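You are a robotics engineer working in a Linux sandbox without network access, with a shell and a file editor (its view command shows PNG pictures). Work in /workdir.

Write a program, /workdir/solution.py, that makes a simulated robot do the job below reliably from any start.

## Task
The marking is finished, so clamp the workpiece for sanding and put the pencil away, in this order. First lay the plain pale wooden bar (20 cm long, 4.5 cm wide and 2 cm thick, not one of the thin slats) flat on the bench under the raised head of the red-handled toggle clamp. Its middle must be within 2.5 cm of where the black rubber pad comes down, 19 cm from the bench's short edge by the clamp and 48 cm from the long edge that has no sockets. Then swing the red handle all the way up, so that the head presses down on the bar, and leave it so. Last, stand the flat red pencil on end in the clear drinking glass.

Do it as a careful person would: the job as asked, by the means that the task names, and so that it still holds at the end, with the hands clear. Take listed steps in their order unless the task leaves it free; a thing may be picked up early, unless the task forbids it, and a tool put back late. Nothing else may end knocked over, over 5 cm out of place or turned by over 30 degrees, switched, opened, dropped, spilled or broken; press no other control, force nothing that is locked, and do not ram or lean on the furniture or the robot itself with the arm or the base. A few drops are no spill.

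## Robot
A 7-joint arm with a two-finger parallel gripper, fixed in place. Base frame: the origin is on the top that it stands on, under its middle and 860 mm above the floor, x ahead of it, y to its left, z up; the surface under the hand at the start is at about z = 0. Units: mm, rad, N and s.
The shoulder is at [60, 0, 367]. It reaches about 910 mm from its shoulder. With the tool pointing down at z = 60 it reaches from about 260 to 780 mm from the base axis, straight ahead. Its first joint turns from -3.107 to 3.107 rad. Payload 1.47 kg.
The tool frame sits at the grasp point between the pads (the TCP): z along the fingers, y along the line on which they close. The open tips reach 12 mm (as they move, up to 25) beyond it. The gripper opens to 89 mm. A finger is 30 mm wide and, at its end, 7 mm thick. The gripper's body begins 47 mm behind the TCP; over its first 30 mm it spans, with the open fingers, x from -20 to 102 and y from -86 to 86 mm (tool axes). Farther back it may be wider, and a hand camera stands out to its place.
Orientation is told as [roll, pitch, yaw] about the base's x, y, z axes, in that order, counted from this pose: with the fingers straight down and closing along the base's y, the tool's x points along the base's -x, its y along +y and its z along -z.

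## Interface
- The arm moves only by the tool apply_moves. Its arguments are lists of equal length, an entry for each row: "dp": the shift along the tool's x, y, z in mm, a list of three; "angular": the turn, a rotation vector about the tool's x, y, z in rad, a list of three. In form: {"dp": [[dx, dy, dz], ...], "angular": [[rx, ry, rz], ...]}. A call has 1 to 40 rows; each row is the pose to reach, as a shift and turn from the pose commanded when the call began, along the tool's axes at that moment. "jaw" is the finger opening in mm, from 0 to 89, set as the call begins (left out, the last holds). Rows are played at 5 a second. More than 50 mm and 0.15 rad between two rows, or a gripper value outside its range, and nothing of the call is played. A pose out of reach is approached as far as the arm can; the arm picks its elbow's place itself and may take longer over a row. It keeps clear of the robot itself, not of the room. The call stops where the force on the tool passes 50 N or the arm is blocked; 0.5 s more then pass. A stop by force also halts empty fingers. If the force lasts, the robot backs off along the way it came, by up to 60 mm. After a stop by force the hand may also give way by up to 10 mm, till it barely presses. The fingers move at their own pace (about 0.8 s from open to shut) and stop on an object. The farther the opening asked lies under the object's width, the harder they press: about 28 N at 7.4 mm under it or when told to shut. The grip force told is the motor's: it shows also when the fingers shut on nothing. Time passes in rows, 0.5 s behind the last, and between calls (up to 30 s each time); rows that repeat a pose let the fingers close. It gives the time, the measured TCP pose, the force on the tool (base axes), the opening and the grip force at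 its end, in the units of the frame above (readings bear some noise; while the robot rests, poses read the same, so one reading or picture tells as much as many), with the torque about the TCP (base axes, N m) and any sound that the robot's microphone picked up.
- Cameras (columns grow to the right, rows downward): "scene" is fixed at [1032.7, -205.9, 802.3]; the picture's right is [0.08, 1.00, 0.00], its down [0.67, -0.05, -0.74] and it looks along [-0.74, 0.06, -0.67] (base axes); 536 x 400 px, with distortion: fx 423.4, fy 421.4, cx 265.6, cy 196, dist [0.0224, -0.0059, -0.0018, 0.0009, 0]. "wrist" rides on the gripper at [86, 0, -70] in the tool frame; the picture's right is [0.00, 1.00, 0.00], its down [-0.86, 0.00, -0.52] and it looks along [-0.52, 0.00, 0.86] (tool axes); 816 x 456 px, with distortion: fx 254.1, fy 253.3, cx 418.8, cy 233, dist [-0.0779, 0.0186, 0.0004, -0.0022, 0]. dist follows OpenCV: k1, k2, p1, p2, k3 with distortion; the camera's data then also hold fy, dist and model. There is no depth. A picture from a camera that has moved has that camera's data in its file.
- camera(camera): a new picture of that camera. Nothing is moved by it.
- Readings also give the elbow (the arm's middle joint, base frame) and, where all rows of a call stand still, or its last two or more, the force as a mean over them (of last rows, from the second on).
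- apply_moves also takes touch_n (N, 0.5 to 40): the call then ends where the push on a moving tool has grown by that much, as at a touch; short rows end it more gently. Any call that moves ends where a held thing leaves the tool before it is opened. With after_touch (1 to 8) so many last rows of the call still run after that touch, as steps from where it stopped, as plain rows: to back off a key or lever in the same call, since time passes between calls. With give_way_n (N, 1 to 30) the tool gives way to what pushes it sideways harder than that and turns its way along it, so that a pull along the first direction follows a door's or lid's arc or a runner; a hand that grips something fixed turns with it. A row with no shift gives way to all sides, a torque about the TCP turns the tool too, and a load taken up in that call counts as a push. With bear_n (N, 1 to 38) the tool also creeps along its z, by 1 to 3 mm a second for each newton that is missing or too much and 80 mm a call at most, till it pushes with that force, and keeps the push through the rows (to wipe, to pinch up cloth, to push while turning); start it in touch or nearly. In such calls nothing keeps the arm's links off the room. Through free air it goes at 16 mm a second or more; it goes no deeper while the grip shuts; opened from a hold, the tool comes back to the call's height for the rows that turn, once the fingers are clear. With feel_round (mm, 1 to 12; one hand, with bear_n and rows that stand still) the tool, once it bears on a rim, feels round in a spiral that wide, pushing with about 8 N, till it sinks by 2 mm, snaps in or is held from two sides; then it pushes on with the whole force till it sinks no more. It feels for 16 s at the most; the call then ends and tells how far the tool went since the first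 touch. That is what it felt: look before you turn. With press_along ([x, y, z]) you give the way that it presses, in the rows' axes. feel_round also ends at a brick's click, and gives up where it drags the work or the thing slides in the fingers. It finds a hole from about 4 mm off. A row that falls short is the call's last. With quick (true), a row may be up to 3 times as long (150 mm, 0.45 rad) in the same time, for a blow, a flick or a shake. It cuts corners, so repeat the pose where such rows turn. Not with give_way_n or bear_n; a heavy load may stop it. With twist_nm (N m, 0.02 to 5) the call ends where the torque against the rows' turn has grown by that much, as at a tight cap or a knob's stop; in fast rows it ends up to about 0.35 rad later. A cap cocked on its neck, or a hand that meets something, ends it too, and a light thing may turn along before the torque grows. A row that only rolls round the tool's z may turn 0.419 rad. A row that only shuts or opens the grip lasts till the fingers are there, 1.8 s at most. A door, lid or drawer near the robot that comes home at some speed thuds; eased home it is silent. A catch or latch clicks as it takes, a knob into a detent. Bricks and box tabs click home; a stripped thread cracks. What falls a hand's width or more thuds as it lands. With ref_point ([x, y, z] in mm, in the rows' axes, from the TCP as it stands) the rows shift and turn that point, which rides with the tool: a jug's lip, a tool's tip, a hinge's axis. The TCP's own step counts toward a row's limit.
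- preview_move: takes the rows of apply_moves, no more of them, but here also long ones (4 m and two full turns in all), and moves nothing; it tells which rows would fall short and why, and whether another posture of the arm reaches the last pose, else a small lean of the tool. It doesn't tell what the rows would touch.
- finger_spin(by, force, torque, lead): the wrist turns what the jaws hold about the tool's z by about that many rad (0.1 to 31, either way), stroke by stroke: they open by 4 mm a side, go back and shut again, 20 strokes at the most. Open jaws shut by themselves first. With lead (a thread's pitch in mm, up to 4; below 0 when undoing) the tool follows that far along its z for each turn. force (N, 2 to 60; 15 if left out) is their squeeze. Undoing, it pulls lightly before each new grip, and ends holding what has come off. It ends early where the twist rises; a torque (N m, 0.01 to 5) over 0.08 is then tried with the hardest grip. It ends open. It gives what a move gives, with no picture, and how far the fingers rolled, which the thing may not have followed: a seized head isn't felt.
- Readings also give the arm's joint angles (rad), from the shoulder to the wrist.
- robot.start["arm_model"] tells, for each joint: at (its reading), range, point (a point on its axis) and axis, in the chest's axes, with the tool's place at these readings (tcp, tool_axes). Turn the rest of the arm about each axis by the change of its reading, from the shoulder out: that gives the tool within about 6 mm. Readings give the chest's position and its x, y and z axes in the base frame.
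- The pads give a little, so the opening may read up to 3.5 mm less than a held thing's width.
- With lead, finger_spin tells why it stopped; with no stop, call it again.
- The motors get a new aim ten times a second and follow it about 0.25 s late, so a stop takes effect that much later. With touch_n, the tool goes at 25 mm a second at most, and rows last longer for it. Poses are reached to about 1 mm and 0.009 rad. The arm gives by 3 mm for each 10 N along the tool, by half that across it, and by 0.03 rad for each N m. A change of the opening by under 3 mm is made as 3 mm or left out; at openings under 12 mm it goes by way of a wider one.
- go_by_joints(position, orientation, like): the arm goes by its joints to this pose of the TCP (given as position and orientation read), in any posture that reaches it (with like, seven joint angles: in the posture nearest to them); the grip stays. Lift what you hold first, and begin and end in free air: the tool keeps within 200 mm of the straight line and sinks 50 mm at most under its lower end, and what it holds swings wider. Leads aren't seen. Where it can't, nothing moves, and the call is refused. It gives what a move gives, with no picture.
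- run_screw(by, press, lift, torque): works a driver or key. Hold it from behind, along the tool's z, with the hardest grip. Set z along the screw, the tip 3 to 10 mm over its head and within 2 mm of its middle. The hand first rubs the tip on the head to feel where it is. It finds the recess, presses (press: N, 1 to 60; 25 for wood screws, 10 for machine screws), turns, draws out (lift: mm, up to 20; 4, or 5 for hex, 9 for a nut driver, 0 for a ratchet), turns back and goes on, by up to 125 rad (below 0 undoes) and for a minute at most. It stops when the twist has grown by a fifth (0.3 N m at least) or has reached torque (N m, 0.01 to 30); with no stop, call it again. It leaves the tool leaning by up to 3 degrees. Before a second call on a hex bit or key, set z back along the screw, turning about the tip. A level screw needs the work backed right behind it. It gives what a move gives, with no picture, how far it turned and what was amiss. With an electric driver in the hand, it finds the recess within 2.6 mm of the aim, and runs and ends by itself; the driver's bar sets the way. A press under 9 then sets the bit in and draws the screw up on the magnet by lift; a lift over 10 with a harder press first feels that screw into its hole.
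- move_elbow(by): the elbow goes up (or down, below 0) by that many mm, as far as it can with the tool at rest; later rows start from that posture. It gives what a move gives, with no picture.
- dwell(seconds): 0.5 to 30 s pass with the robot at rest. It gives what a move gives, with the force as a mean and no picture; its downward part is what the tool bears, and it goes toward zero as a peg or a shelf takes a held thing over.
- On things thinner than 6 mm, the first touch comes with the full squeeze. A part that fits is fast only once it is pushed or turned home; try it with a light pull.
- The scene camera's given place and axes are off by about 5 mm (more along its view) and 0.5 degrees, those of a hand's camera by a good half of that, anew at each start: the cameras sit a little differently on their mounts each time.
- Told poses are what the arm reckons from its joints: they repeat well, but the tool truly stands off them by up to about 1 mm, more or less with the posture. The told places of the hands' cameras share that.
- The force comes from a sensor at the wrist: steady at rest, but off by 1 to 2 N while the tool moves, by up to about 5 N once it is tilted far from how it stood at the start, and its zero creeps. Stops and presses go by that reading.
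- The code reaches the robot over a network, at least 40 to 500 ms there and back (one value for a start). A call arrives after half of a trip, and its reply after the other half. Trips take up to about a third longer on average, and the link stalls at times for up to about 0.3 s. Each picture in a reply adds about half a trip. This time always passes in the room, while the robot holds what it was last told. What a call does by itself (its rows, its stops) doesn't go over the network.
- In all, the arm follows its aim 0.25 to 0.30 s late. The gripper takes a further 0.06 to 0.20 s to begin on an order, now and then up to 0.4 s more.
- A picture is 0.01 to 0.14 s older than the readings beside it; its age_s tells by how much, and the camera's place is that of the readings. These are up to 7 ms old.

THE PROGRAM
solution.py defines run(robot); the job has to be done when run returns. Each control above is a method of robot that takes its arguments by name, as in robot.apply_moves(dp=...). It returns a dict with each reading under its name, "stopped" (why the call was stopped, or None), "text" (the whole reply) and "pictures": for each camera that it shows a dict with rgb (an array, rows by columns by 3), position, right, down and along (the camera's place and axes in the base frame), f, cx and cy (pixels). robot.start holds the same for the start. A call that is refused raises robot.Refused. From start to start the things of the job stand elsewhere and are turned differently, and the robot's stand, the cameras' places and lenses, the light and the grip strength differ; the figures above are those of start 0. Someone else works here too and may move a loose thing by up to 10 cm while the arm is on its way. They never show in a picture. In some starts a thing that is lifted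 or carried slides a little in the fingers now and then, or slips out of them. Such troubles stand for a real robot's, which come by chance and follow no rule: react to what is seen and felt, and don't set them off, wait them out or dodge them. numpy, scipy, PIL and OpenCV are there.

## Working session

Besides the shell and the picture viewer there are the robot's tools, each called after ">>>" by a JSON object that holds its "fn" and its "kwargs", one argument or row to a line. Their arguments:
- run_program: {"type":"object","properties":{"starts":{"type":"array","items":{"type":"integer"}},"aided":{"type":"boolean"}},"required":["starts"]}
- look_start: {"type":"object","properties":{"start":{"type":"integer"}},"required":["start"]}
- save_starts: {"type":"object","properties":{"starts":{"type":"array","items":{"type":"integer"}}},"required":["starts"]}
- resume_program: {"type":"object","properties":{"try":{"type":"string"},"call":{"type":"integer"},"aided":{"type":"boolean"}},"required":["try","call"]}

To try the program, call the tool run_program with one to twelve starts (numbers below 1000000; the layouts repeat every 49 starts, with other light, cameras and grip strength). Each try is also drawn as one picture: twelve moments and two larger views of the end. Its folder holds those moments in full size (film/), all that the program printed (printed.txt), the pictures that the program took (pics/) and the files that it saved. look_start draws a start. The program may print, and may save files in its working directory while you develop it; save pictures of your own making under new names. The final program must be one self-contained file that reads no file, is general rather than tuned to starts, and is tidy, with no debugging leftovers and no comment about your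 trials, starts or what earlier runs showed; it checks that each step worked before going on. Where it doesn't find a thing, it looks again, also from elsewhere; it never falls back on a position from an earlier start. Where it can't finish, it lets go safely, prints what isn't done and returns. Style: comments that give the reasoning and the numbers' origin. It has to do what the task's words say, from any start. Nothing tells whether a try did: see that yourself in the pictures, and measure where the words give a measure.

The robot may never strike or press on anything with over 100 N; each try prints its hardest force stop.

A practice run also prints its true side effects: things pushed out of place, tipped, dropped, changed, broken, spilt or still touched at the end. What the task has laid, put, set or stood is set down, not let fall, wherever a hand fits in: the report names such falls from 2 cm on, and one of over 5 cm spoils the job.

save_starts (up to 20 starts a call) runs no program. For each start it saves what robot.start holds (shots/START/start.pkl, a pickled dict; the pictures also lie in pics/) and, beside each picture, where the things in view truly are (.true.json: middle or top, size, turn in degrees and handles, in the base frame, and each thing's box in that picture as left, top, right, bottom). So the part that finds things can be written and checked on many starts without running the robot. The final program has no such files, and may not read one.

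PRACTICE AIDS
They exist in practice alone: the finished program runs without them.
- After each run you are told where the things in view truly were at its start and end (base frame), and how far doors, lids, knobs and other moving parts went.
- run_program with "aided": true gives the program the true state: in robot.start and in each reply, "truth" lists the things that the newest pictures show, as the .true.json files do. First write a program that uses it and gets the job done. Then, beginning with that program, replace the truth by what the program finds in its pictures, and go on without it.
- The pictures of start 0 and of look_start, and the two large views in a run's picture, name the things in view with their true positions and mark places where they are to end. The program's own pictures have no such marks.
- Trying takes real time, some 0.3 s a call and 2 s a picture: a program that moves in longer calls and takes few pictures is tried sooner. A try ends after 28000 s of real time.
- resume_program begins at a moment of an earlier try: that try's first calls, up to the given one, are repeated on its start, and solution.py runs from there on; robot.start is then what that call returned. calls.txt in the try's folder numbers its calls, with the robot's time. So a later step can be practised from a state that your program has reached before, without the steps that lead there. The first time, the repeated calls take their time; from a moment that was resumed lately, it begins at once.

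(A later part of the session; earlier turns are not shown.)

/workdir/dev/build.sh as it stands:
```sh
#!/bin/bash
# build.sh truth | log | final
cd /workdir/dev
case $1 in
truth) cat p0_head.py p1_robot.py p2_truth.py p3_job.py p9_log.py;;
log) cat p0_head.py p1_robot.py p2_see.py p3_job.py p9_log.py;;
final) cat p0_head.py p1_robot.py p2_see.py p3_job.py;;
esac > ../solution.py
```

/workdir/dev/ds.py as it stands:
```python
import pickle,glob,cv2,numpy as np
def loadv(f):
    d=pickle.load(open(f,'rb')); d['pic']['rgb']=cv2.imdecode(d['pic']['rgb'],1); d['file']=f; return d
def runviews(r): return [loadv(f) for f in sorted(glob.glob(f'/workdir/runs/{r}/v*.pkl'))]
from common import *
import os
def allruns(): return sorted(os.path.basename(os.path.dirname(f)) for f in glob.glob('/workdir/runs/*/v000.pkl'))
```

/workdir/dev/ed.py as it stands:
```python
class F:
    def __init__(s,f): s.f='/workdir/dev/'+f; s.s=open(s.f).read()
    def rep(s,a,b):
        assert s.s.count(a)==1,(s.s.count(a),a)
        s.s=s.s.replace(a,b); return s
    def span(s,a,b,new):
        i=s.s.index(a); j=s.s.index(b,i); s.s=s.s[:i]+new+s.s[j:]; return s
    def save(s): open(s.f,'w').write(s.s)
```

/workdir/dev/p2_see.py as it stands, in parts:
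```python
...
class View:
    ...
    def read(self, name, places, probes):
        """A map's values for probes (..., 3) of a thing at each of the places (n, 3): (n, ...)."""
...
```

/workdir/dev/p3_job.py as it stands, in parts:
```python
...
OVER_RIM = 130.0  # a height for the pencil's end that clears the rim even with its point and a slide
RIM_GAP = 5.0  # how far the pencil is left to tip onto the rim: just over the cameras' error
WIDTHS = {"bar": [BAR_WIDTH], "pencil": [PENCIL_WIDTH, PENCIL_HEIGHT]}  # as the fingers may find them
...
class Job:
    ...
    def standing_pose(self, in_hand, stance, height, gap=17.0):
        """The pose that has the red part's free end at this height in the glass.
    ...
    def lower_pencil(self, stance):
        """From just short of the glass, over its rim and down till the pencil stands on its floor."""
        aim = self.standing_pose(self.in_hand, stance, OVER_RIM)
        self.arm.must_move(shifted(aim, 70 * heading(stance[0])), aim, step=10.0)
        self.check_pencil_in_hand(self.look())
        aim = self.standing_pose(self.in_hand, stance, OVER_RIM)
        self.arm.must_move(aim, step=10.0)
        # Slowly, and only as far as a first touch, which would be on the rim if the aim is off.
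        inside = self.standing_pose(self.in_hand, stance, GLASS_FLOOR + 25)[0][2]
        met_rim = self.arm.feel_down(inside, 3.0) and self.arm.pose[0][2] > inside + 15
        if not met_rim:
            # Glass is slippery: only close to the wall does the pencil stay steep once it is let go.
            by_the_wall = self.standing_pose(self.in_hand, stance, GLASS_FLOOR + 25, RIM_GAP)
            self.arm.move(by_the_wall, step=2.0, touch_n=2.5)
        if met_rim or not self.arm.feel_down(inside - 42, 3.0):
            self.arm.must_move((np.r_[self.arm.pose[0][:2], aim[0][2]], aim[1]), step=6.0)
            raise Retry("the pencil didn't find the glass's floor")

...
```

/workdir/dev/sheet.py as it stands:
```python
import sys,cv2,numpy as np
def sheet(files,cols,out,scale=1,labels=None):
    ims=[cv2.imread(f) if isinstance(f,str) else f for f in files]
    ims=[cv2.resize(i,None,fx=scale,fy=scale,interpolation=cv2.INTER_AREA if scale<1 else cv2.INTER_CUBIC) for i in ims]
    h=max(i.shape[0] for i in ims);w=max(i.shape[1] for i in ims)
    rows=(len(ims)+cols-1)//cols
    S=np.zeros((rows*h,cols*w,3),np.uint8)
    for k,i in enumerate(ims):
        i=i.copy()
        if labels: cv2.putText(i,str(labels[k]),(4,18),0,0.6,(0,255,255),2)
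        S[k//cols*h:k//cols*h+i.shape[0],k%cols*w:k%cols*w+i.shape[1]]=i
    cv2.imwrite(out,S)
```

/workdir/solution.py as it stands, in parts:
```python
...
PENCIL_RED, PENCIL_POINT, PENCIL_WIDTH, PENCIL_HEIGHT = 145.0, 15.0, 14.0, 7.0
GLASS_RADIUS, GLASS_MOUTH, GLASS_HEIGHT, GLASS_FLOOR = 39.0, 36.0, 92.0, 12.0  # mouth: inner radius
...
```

View /workdir/runs/025_start524/film.png

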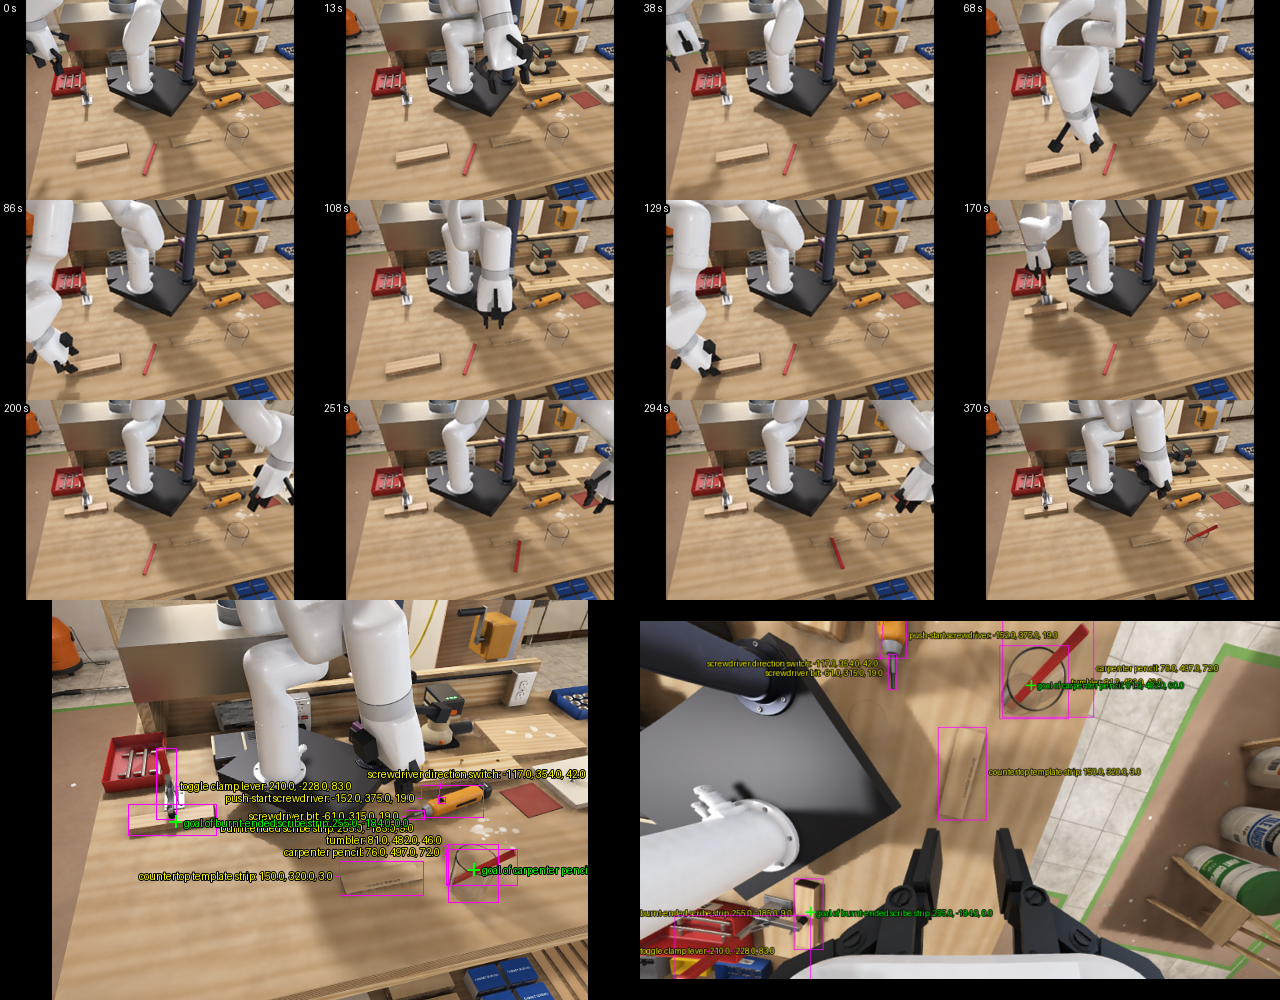

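```bash
cd /workdir; cat dev/lib.py; cat dev/t_res.py; cat > /tmp/a.py <<'E'
import pickle,sys,numpy as np
for i in range(40,45):
    v=pickle.load(open(f'/workdir/runs/025_start524/v{i:03d}.pkl','rb'))
    print(i,v['stack'],v['reading']['position'],v['reading']['orientation'],'carpenter pencil' in v['seen'])
    print('   ',v['truth']['carpenter pencil'])
print(v['truth']['tumbler'])
E
python /tmp/a.py
```

```text
exec(''.join(open('/workdir/dev/'+f).read() for f in('p0_head.py','p1_robot.py','p2_see.py')))
from ds import *
from sheet import sheet
def mkview(v):
    r=v['reading']
    pose=(np.array(r['position'],float),Rotation.from_euler('xyz',r['orientation']).as_matrix()@TOOL_DOWN)
    return View(v['pic'],(pose,r['gripper_width']) if v['camera']=='wrist' else None)
def tplace(v,k):
    t=v['truth'].get(NAMES[k])
    if not t: return None
    if k=='cl': return Place(t['pivot'][0],t['pivot'][1],np.arctan2(t['axis'][1],t['axis'][0]))
    return Place(t['centre'][0],t['centre'][1],np.radians(t['yaw']))
_off={}
def runoffset(r):
    if r not in _off:
        V=[v for v in (loadv(f'/workdir/runs/{r}/v{i:03d}.pkl') for i in range(5)) if v['camera']=='wrist' and 'survey' in v['stack']]
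        _off[r]=camera_offset([mk0(v) for v in V]) if V else np.zeros(3)
    return _off[r]
mk0=mkview
def mkview(v):
    r=v['reading']
    if v['camera']!='wrist' or os.environ.get('NOCAL'): return mk0(v)
    pose=(np.array(r['position'],float),Rotation.from_euler('xyz',r['orientation']).as_matrix()@TOOL_DOWN)
    return View(v['pic'],(pose,r['gripper_width']),runoffset(v['file'].split('/')[-2]))
import sys,glob,pickle,os,numpy as np
from common import NAMES
for d in sorted(sum([glob.glob(f'/workdir/runs/{a}*') for a in sys.argv[1:]],[])):
    if not os.path.exists(d+'/end.pkl'): continue
    T=pickle.load(open(d+'/end.pkl','rb')); L=open(d+'/log.txt').read()
    if not T: print(os.path.basename(d),'no truth'); continue
    c=T[NAMES['cl']]; a=np.array(c['axis'][:2]); R=np.array([a,[-a[1],a[0]]]); b=R@(np.array(T[NAMES['bar']]['centre'][:2])-c['pivot'][:2])-(0,-80)
    p=T[NAMES['pen']]
    print(os.path.basename(d),'bar',b.round(),'lever',c['now'],'pen tilt',p.get('tilt'),p.get('foot_top_z'),'remeasure' if 'stand_pencil/travel_to_glass' in L else '','highcarry' if 'carry_pencil/travel_to_glass' in L else '','surveys',L.count('survey/look PIC'),'preview',L.count('PREVIEW'))
40 stand_pencil/take_pencil/pick/look [243.2, 408.1, 29.7] [0.004, 0.782, 0.74] True
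    {'name': 'carpenter pencil', 'centre': [203.0, 372.0, 7.0], 'size': [145.0, 14.0, 7.0], 'yaw': -138.0, 'tilt': 2, 'foot_top_z': [0.0, 13.0]}
41 stand_pencil/look [102.7, 399.7, 244.0] [0.003, -0.702, 1.836] True
    {'name': 'carpenter pencil', 'centre': [98.0, 417.0, 187.0], 'size': [145.0, 14.0, 7.0], 'yaw': -79.0, 'tilt': 83, 'foot_top_z': [115.0, 260.0]}
42 stand_pencil/lower_pencil/look [82.9, 476.4, 259.1] [-0.002, -0.684, 1.829] True
    {'name': 'carpenter pencil', 'centre': [78.0, 493.0, 202.0], 'size': [145.0, 14.0, 7.0], 'yaw': -77.0, 'tilt': 82, 'foot_top_z': [130.0, 275.0]}
43 stand_pencil/look [89.9, 445.3, 195.5] [-0.005, -0.675, 1.833] True
    {'name': 'carpenter pencil', 'centre': [76.0, 497.0, 72.0], 'size': [145.0, 14.0, 7.0], 'yaw': -73.0, 'tilt': 52, 'foot_top_z': [12.0, 131.0]}
44 stand_pencil/look_down_on/look [169.5, 324.3, 290.4] [0.0, 0.257, -0.524] True
    {'name': 'carpenter pencil', 'centre': [76.0, 497.0, 72.0], 'size': [145.0, 14.0, 7.0], 'yaw': -73.0, 'tilt': 52, 'foot_top_z': [12.0, 131.0]}
{'name': 'tumbler', 'centre': [81.0, 482.0, 46.0], 'size': [80.0, 78.0, 92.0], 'yaw': 75.0, 'tilt': 0, 'foot_top_z': [0.0, 92.0]}
```

```bash
cd /workdir; cat > /tmp/a.py <<'E'
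import pickle,sys,glob,re,os,numpy as np
for d in sorted(glob.glob('/workdir/runs/02[0-5]*')+glob.glob('/workdir/runs/016*')):
    if not os.path.exists(d+'/end.pkl'): continue
    L=open(d+'/log.txt').read().split('\n')
    idx=[i for i,l in enumerate(L) if 'lower_pencil/look PIC' in l]
    if not idx: continue
    i=idx[-1]; n=int(re.search(r'PIC v(\d+)',L[i]).group(1))
    v=pickle.load(open(f'{d}/v{n:03d}.pkl','rb')); T=pickle.load(open(d+'/end.pkl','rb'))
    p0=np.array(v['reading']['position'])
    rel=[l for l in L[i:] if 'stand_pencil/set_jaw' in l]
    if not rel: continue
    p1=np.array(eval(re.search(r'p=(\[.*?\])',rel[0]).group(1)))
    pen=v['truth']['carpenter pencil']; g=np.array(v['truth']['tumbler']['centre']); g1=np.array(T['tumbler']['centre'])
    yaw=np.radians(pen['yaw']); t=np.radians(pen['tilt'])
    c=np.array(pen['centre'])+p1-p0
    h=np.array([np.cos(yaw),np.sin(yaw),0])
    # lean direction: away from TCP
    if h@(c-p1)<0: h=-h
    lean=abs(np.pi/2-t)
    s=np.array([-h[1],h[0],0])
    foot=(c-g)@h-72.5*np.sin(lean); side=(c-g)@s
    gap=np.sqrt(36**2-min(35,(abs(side)+7))**2)-3.5-foot-80*np.tan(lean)
    e=T['carpenter pencil']
    print(os.path.basename(d),'w',v['reading']['gripper_width'],'tilt',pen['tilt'],'foot %.1f side %.1f gap %.1f'%(foot,side,gap),'end tilt',min(e['tilt'],180-e['tilt']),'glass moved',np.hypot(*(g1-g)[:2]).round())
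E
python /tmp/a.py
```

```text
016_start1 w 14.0 tilt 84 foot 18.5 side 1.6 gap 4.5 end tilt 79 glass moved 0.0
016_start14 w 13.9 tilt 85 foot 19.7 side 0.0 gap 5.1 end tilt 80 glass moved 0.0
016_start15 w 14.1 tilt 83 foot 16.7 side -1.4 gap 5.0 end tilt 78 glass moved 0.0
016_start18 w 14.1 tilt 85 foot 20.2 side -1.8 gap 4.2 end tilt 81 glass moved 0.0
016_start19 w 13.9 tilt 85 foot 20.4 side -2.2 gap 3.9 end tilt 81 glass moved 0.0
016_start22 w 14.0 tilt 86 foot 21.0 side -5.0 gap 3.9 end tilt 80 glass moved 0.0
016_start23 w 14.0 tilt 84 foot 18.2 side -1.2 gap 4.9 end tilt 79 glass moved 0.0
016_start3 w 14.0 tilt 84 foot 19.9 side 1.0 gap 3.3 end tilt 80 glass moved 0.0
016_start4 w 13.9 tilt 85 foot 19.7 side -1.0 gap 4.9 end tilt 79 glass moved 0.0
016_start6 w 13.9 tilt 84 foot 19.0 side -3.5 gap 3.5 end tilt 78 glass moved 0.0
016_start7 w 13.9 tilt 82 foot 13.7 side -0.5 gap 6.8 end tilt 76 glass moved 0.0
016_start8 w 14.0 tilt 84 foot 19.7 side -1.4 gap 3.4 end tilt 80 glass moved 0.0
020_start14 w 13.9 tilt 84 foot 17.5 side 1.4 gap 5.6 end tilt 77 glass moved 0.0
020_start24 w 14.1 tilt 83 foot 16.6 side 2.6 gap 4.8 end tilt 75 glass moved 0.0
020_start25 w 14.0 tilt 85 foot 20.7 side 4.0 gap 3.0 end tilt 82 glass moved 0.0
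020_start27 w 14.1 tilt 85 foot 20.8 side 2.1 gap 3.5 end tilt 82 glass moved 0.0
020_start28 w 14.0 tilt 85 foot 19.9 side 1.5 gap 4.5 end tilt 81 glass moved 0.0
020_start29 w 13.9 tilt 85 foot 20.3 side 2.6 gap 3.8 end tilt 81 glass moved 0.0
020_start30 w 13.9 tilt 83 foot 16.4 side 3.6 gap 4.7 end tilt 80 glass moved 0.0
020_start31 w 14.0 tilt 84 foot 18.3 side 1.4 gap 4.8 end tilt 80 glass moved 0.0
020_start32 w 14.0 tilt 85 foot 20.9 side 0.1 gap 3.9 end tilt 81 glass moved 0.0
020_start33 w 13.9 tilt 84 foot 18.4 side 3.2 gap 4.2 end tilt 79 glass moved 0.0
020_start34 w 14.1 tilt 83 foot 14.9 side 3.2 gap 6.3 end tilt 79 glass moved 0.0
020_start35 w 14.1 tilt 84 foot 21.0 side 2.7 gap 1.8 end tilt 82 glass moved 0.0
021_start49 w 14.1 tilt 82 foot 15.0 side 4.3 gap 4.4 end tilt 76 glass moved 0.0
021_start51 w 14.0 tilt 84 foot 19.0 side 1.9 gap 4.0 end tilt 78 glass moved 0.0
021_start54 w 14.0 tilt 85 foot 20.7 side 0.8 gap 3.9 end tilt 81 glass moved 0.0
021_start58 w 14.0 tilt 83 foot 17.0 side 2.9 gap 4.3 end tilt 77 glass moved 0.0
021_start59 w 14.0 tilt 84 foot 18.6 side 0.2 gap 4.7 end tilt 78 glass moved 0.0
021_start60 w 14.0 tilt 85 foot 20.7 side -2.4 gap 3.6 end tilt 81 glass moved 0.0
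021_start61 w 14.0 tilt 85 foot 19.1 side -1.0 gap 5.5 end tilt 80 glass moved 0.0
021_start62 w 14.1 tilt 85 foot 20.7 side -1.5 gap 3.7 end tilt 80 glass moved 0.0
021_start65 w 14.0 tilt 85 foot 21.1 side 1.3 gap 3.5 end tilt 82 glass moved 0.0
021_start66 w 14.0 tilt 84 foot 18.3 side -1.9 gap 4.7 end tilt 79 glass moved 0.0
021_start69 w 13.9 tilt 84 foot 18.4 side -2.0 gap 4.5 end tilt 78 glass moved 0.0
021_start70 w 13.9 tilt 85 foot 20.5 side 2.3 gap 3.8 end tilt 83 glass moved 0.0
022_start1142 w 13.9 tilt 85 foot 21.1 side -2.7 gap 3.0 end tilt 82 glass moved 0.0
022_start1439 w 14.1 tilt 85 foot 20.0 side -2.7 gap 4.1 end tilt 80 glass moved 0.0
022_start148 w 14.0 tilt 85 foot 21.0 side -0.0 gap 3.8 end tilt 82 glass moved 0.0
022_start1538 w 14.0 tilt 84 foot 19.3 side 1.1 gap 3.9 end tilt 79 glass moved 0.0
022_start1839 w 14.1 tilt 84 foot 17.2 side 5.2 gap 4.8 end tilt 78 glass moved 0.0
022_start248 w 14.0 tilt 84 foot 19.0 side 1.1 gap 4.2 end tilt 81 glass moved 0.0
022_start545 w 14.0 tilt 85 foot 20.3 side -1.8 gap 4.1 end tilt 81 glass moved 0.0
022_start61 w 14.0 tilt 85 foot 19.9 side 2.6 gap 4.3 end tilt 80 glass moved 0.0
022_start644 w 14.0 tilt 85 foot 20.6 side -2.0 gap 3.8 end tilt 82 glass moved 0.0
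022_start841 w 14.0 tilt 84 foot 20.8 side -0.5 gap 2.5 end tilt 80 glass moved 0.0
022_start945 w 14.0 tilt 85 foot 20.4 side -0.3 gap 4.3 end tilt 80 glass moved 0.0
023_start347 w 6.8 tilt 90 foot 24.9 side -2.0 gap 6.4 end tilt 90 glass moved 0.0
024_start347 w 6.8 tilt 90 foot 1.9 side -1.8 gap 29.5 end tilt 0 glass moved 0.0
025_start100 w 14.1 tilt 84 foot 18.7 side 0.1 gap 4.7 end tilt 80 glass moved 0.0
025_start153 w 14.1 tilt 98 foot 15.8 side 2.0 gap 4.3 end tilt 78 glass moved 0.0
025_start206 w 14.0 tilt 83 foot 15.9 side -1.2 gap 5.8 end tilt 80 glass moved 0.0
025_start259 w 14.0 tilt 84 foot 18.3 side 3.2 gap 4.3 end tilt 79 glass moved 0.0
025_start312 w 13.9 tilt 95 foot 20.0 side -3.8 gap 3.8 end tilt 80 glass moved 0.0
025_start347 w 6.8 tilt 90 foot 23.3 side -1.0 gap 8.3 end tilt 90 glass moved 0.0
025_start365 w 14.0 tilt 86 foot 22.4 side -1.1 gap 3.5 end tilt 81 glass moved 0.0
025_start418 w 14.0 tilt 84 foot 18.1 side 3.1 gap 4.6 end tilt 79 glass moved 0.0
025_start471 w 14.1 tilt 84 foot 18.1 side 1.5 gap 5.0 end tilt 79 glass moved 0.0
025_start51 w 14.0 tilt 84 foot 18.4 side 1.4 gap 4.8 end tilt 78 glass moved 0.0
025_start524 w 13.9 tilt 82 foot 13.5 side 1.6 gap 6.7 end tilt 52 glass moved 0.0
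025_start573 w 14.0 tilt 84 foot 19.7 side -3.6 gap 2.8 end tilt 80 glass moved 0.0
```

```bash
cd /workdir; grep -n -B12 -A8 "^lay_bar: stopped" runs/025_start471/log.txt | cut -c1-200; grep -n -B12 -A6 "^stand_pencil: the" runs/025_start471/log.txt | cut -c1-200; cat dev/t_moved.py; OMP_NUM_THREADS=1 python dev/t_moved.py 025 gl tm bar pen | grep 471
```

```text
31-  #32 lay_bar/pick apply t=61.0 p=[413.5, 46.8, 133.2] F=[0.0, -0.2, -0.1] w=65.0 q=[0.2, 0.2, -0.2, 2.5, 0.4, 0.8, 0.5]  
32-  #33 lay_bar/pick/look PIC v009 wrist
33-  #34 lay_bar/pick apply t=63.3 p=[416.6, 48.2, 68.3] F=[-0.2, 0.0, -0.2] w=65.0 q=[0.2, 0.4, -0.1, 2.4, 0.5, 0.6, 0.4]  
34-  #35 lay_bar/pick/look PIC v010 wrist
35-  #36 lay_bar/pick apply t=64.9 p=[415.8, 47.3, 51.6] F=[-0.1, 0.1, -0.1] w=65.0 q=[0.1, 0.4, -0.1, 2.4, 0.5, 0.6, 0.4]  
36-  #37 lay_bar/pick/feel_down apply t=69.0 p=[416.6, 47.3, 23.7] F=[-0.4, 0.4, 0.5] w=65.0 q=[0.1, 0.5, -0.0, 2.4, 0.6, 0.5, 0.3]  stopped in row 16: the force on the tool changed by as much as was 
37-  #38 lay_bar/pick apply t=70.0 p=[414.9, 47.6, 27.5] F=[-0.1, 0.2, -0.3] w=65.0 q=[0.1, 0.5, -0.1, 2.4, 0.6, 0.5, 0.3]  
38-  #39 lay_bar/pick/set_jaw apply t=72.0 p=[415.3, 47.8, 27.7] F=[0.2, 0.2, 0.2] w=45.2 q=[0.1, 0.5, -0.1, 2.4, 0.6, 0.5, 0.4]  
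39-  #40 lay_bar/pick/look PIC v011 wrist
40-  #41 lay_bar apply t=74.1 p=[415.0, 47.1, 45.4] F=[0.0, -0.1, -1.2] w=45.2 q=[0.1, 0.4, -0.1, 2.4, 0.5, 0.6, 0.4]  
41-  #42 lay_bar apply t=89.2 p=[326.5, -279.8, 46.6] F=[-0.7, 0.7, 5.2] w=0.0 q=[-0.4, 0.6, -0.4, 2.2, 0.3, 0.7, -0.3]  stopped in row 24: the force on the tool changed by as much as was ask
42-  #43 lay_bar/put_down/set_jaw apply t=91.5 p=[326.4, -279.7, 46.8] F=[-0.3, 0.2, 1.1] w=33.8 q=[-0.4, 0.6, -0.4, 2.2, 0.3, 0.7, -0.3]  
43:lay_bar: stopped in row 24: the force on the tool changed by as much as was asked; the commanded pose now lies on the row's line, as far along as the tool got
44-  #45 recover/back_off apply t=94.2 p=[325.9, -280.3, 154.7] F=[-0.1, -0.1, -0.6] w=33.8 q=[-0.3, 0.3, -0.5, 2.2, 0.1, 1.0, -0.1]  
45-  #46 lay_bar/locate/see_close/look_down_on/begin/travel go_by t=96.2 p=[453.1, -9.1, 176.0] F=[0.3, 0.0, 0.1] w=33.8 q=[0.2, 0.1, -0.3, 2.4, 0.1, 0.8, -0.1]  
46-  #47 lay_bar/locate/see_close/look_down_on/begin/travel go_by t=98.7 p=[356.3, 270.2, 206.2] F=[0.1, -0.1, -0.2] w=33.8 q=[0.9, -0.1, -0.2, 2.5, 0.1, 0.6, -0.1]  
47-  #48 lay_bar/locate/see_close/look_down_on/begin/travel go_by t=100.5 p=[91.6, 402.7, 239.9] F=[0.2, 0.1, 0.1] w=33.8 q=[1.4, -0.2, 0.0, 2.7, 0.1, 0.5, -0.1]  
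48-  #49 lay_bar/locate/see_close/look_down_on/look PIC v012 wrist
49-  #50 lay_bar/locate/see_close/look_down_on/begin/travel go_by t=103.7 p=[311.2, 271.9, 236.7] F=[0.1, 0.0, -0.2] w=33.8 q=[0.8, -0.3, 0.0, 2.7, -0.1, 0.6, 0.5]  
50-  #51 lay_bar/locate/see_close/look_down_on/begin/travel go_by t=105.5 p=[395.0, 41.9, 235.7] F=[-0.6, 0.7, -0.4] w=33.8 q=[0.2, -0.4, 0.0, 2.7, -0.2, 0.7, 1.2]  
51-  #52 lay_bar/locate/see_close/look_down_on/begin/travel go_by t=108.0 p=[313.9, -175.8, 239.9] F=[0.4, 0.1, -0.2] w=33.8 q=[-0.4, -0.4, -0.0, 2.7, -0.3, 0.9, 1.9]  
98-  #102 stand_pencil/take_pencil/pick/begin/travel go_by t=201.8 p=[328.1, 279.8, 138.6] F=[0.0, 0.2, -0.1] w=49.8 q=[0.2, 0.5, 0.5, 2.0, -0.0, 1.2, -2.7]  
99-  #104 stand_pencil/take_pencil/pick/set_jaw apply t=203.6 p=[328.1, 280.0, 138.7] F=[0.1, 0.4, 0.0] w=33.4 q=[0.2, 0.5, 0.5, 2.0, -0.0, 1.2, -2.7]  
100-  #105 stand_pencil/take_pencil/pick apply t=204.6 p=[329.1, 279.5, 138.6] F=[-0.1, 0.3, -0.2] w=33.4 q=[0.2, 0.5, 0.5, 2.0, -0.0, 1.2, -2.7]  
101-  #106 stand_pencil/take_pencil/pick/look PIC v022 wrist
102-  #107 stand_pencil/take_pencil/pick apply t=206.8 p=[329.4, 280.1, 73.4] F=[0.0, -0.1, -0.3] w=33.4 q=[0.3, 0.7, 0.5, 2.0, -0.1, 1.1, -2.7]  
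103-  #108 stand_pencil/take_pencil/pick/look PIC v023 wrist
104-  #109 stand_pencil/take_pencil/pick apply t=208.5 p=[328.1, 279.6, 56.7] F=[0.1, 0.4, 0.3] w=33.4 q=[0.3, 0.7, 0.4, 2.0, -0.1, 1.1, -2.7]  
105-  #110 stand_pencil/take_pencil/pick/feel_down apply t=212.6 p=[328.5, 279.7, 28.7] F=[0.1, 0.4, -0.1] w=33.4 q=[0.3, 0.8, 0.4, 2.0, -0.1, 1.0, -2.7]  stopped in row 16: the force on the tool chan
106-  #111 stand_pencil/take_pencil/pick apply t=213.6 p=[328.1, 279.6, 29.9] F=[-0.1, 0.4, -0.1] w=33.4 q=[0.3, 0.8, 0.4, 2.0, -0.1, 1.0, -2.7]  
107-  #112 stand_pencil/take_pencil/pick/set_jaw apply t=215.0 p=[328.2, 279.6, 29.9] F=[0.4, 0.4, -0.5] w=0.0 q=[0.3, 0.8, 0.4, 2.0, -0.1, 1.0, -2.7]  
108-  #113 stand_pencil/take_pencil/pick/look PIC v024 wrist
109-  #114 stand_pencil/take_pencil/pick/set_jaw apply t=217.1 p=[328.2, 279.6, 29.8] F=[0.2, 0.2, -0.4] w=33.8 q=[0.3, 0.8, 0.4, 2.0, -0.1, 1.0, -2.7]  
110:stand_pencil: the fingers didn't close on the pencil as planned
111-  #116 recover/back_off apply t=219.8 p=[327.7, 279.2, 140.1] F=[0.4, 0.5, -0.1] w=33.8 q=[0.2, 0.5, 0.5, 2.0, -0.0, 1.2, -2.7]  
112-  #117 stand_pencil/measure_glass/locate/see_close/look_down_on/begin/travel go_by t=221.6 p=[267.9, 397.2, 178.9] F=[0.3, 0.5, -0.2] w=33.8 q=[0.7, 0.4, 0.3, 1.9, 0.1, 1.2, -2.6]  
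113-  #118 stand_pencil/measure_glass/locate/see_close/look_down_on/begin/travel go_by t=223.9 p=[148.9, 500.0, 239.4] F=[0.3, 0.5, -0.1] w=33.8 q=[1.1, 0.4, 0.2, 1.8, 0.1, 1.1, -2.4]  
114-  #119 stand_pencil/measure_glass/locate/see_close/look_down_on/look PIC v025 wrist
115-  #120 stand_pencil/measure_glass/look_down_on/begin/travel go_by t=227.1 p=[109.3, 494.5, 234.4] F=[0.2, 0.1, 0.0] w=33.8 q=[1.4, 0.3, 0.1, 2.0, -0.0, 1.0, -1.1]  
116-  #121 stand_pencil/measure_glass/look_down_on/begin/travel go_by t=230.3 p=[63.0, 489.3, 235.8] F=[0.3, 0.3, -0.1] w=33.8 q=[1.6, 0.2, 0.1, 2.1, -0.2, 0.9, 0.2]  
import sys
from ds import *
for r in allruns():
    if r[:3]<sys.argv[1]: continue
    last={}; out=[]; ps=''
    for i,f in enumerate(sorted(glob.glob(f'/workdir/runs/{r}/v*.pkl'))):
        v=pickle.load(open(f,'rb'))
        for k in sys.argv[2:]:
            t=v['truth'].get(NAMES[k])
            if not t: continue
            if k in last and np.hypot(*np.subtract(t['centre'],last[k]['centre'])[:2])>1.5 and (k in('gl','tm') or 'pick/look' in v['stack']):
                out.append(f"{k} v{i} {v['stack'][-28:]} d={np.subtract(t['centre'],last[k]['centre']).tolist()} dyaw={t['yaw']-last[k]['yaw']}")
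            last[k]=t
    if out: print(r,*out,sep='\n    ')
025_start471
```

```bash
cd /workdir; OMP_NUM_THREADS=1 python dev/t_moved.py 025 gl tm bar pen | grep -A6 471; python - <<'E'
import sys; sys.path.insert(0,'/workdir/dev')
from ed import F
F('/workdir/dev/p3_job.py').rep("RIM_GAP = 5.0  # how far the pencil is left to tip onto the rim: just over the cameras' error","RIM_GAP = 3.0  # how far the pencil is left to tip onto the rim: about the cameras' error").rep("""            by_the_wall = self.standing_pose(self.in_hand, stance, GLASS_FLOOR + 25, RIM_GAP)
""","""            # Held by its flat faces, it is that much thicker toward the wall.
            gap = RIM_GAP + (PENCIL_WIDTH - self.arm.opening) / 2
            by_the_wall = self.standing_pose(self.in_hand, stance, GLASS_FLOOR + 25, gap)
""").save()
E
grep -n "RIM_GAP" dev/p3_job.py; dev/build.sh log; python -m py_compile solution.py && echo ok
```

```text
025_start471
    pen v24 pencil/take_pencil/pick/look d=[-76.0, 5.0, 0.0] dyaw=-1.0
025_start524
    bar v10 lay_bar/pick/look d=[53.0, 6.0, 0.0] dyaw=0.0
025_start573
    bar v10 lay_bar/pick/look d=[-23.0, 27.0, 0.0] dyaw=0.0
6:RIM_GAP = 5.0  # how far the pencil is left to tip onto the rim: just over the cameras' error
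575:            path += [self.standing_pose(in_hand, stance, GLASS_FLOOR, RIM_GAP)]
699:            by_the_wall = self.standing_pose(self.in_hand, stance, GLASS_FLOOR + 25, RIM_GAP)
okTraceback (most recent call last):
  File "<stdin>", line 3, in <module>
  File "/workdir/dev/ed.py", line 2, in __init__
    def __init__(s,f): s.f='/workdir/dev/'+f; s.s=open(s.f).read()
                                                  ~~~~^^^^^
FileNotFoundError: [Errno 2] No such file or directory: '/workdir/dev//workdir/dev/p3_job.py'
```

```bash
cd /workdir; python - <<'E'
import sys; sys.path.insert(0,'/workdir/dev')
from ed import F
F('p3_job.py').rep("RIM_GAP = 5.0  # how far the pencil is left to tip onto the rim: just over the cameras' error","RIM_GAP = 3.0  # how far the pencil is left to tip onto the rim: about the cameras' error").rep("""            by_the_wall = self.standing_pose(self.in_hand, stance, GLASS_FLOOR + 25, RIM_GAP)
""","""            # Held by its flat faces, it is thicker toward the wall.
            gap = RIM_GAP + (PENCIL_WIDTH - self.arm.opening) / 2
            by_the_wall = self.standing_pose(self.in_hand, stance, GLASS_FLOOR + 25, gap)
""").save()
E
grep -n "RIM_GAP" dev/p3_job.py; dev/build.sh log; python -m py_compile solution.py && echo ok
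```

```text
6:RIM_GAP = 3.0  # how far the pencil is left to tip onto the rim: about the cameras' error
575:            path += [self.standing_pose(in_hand, stance, GLASS_FLOOR, RIM_GAP)]
700:            gap = RIM_GAP + (PENCIL_WIDTH - self.arm.opening) / 2
ok
```

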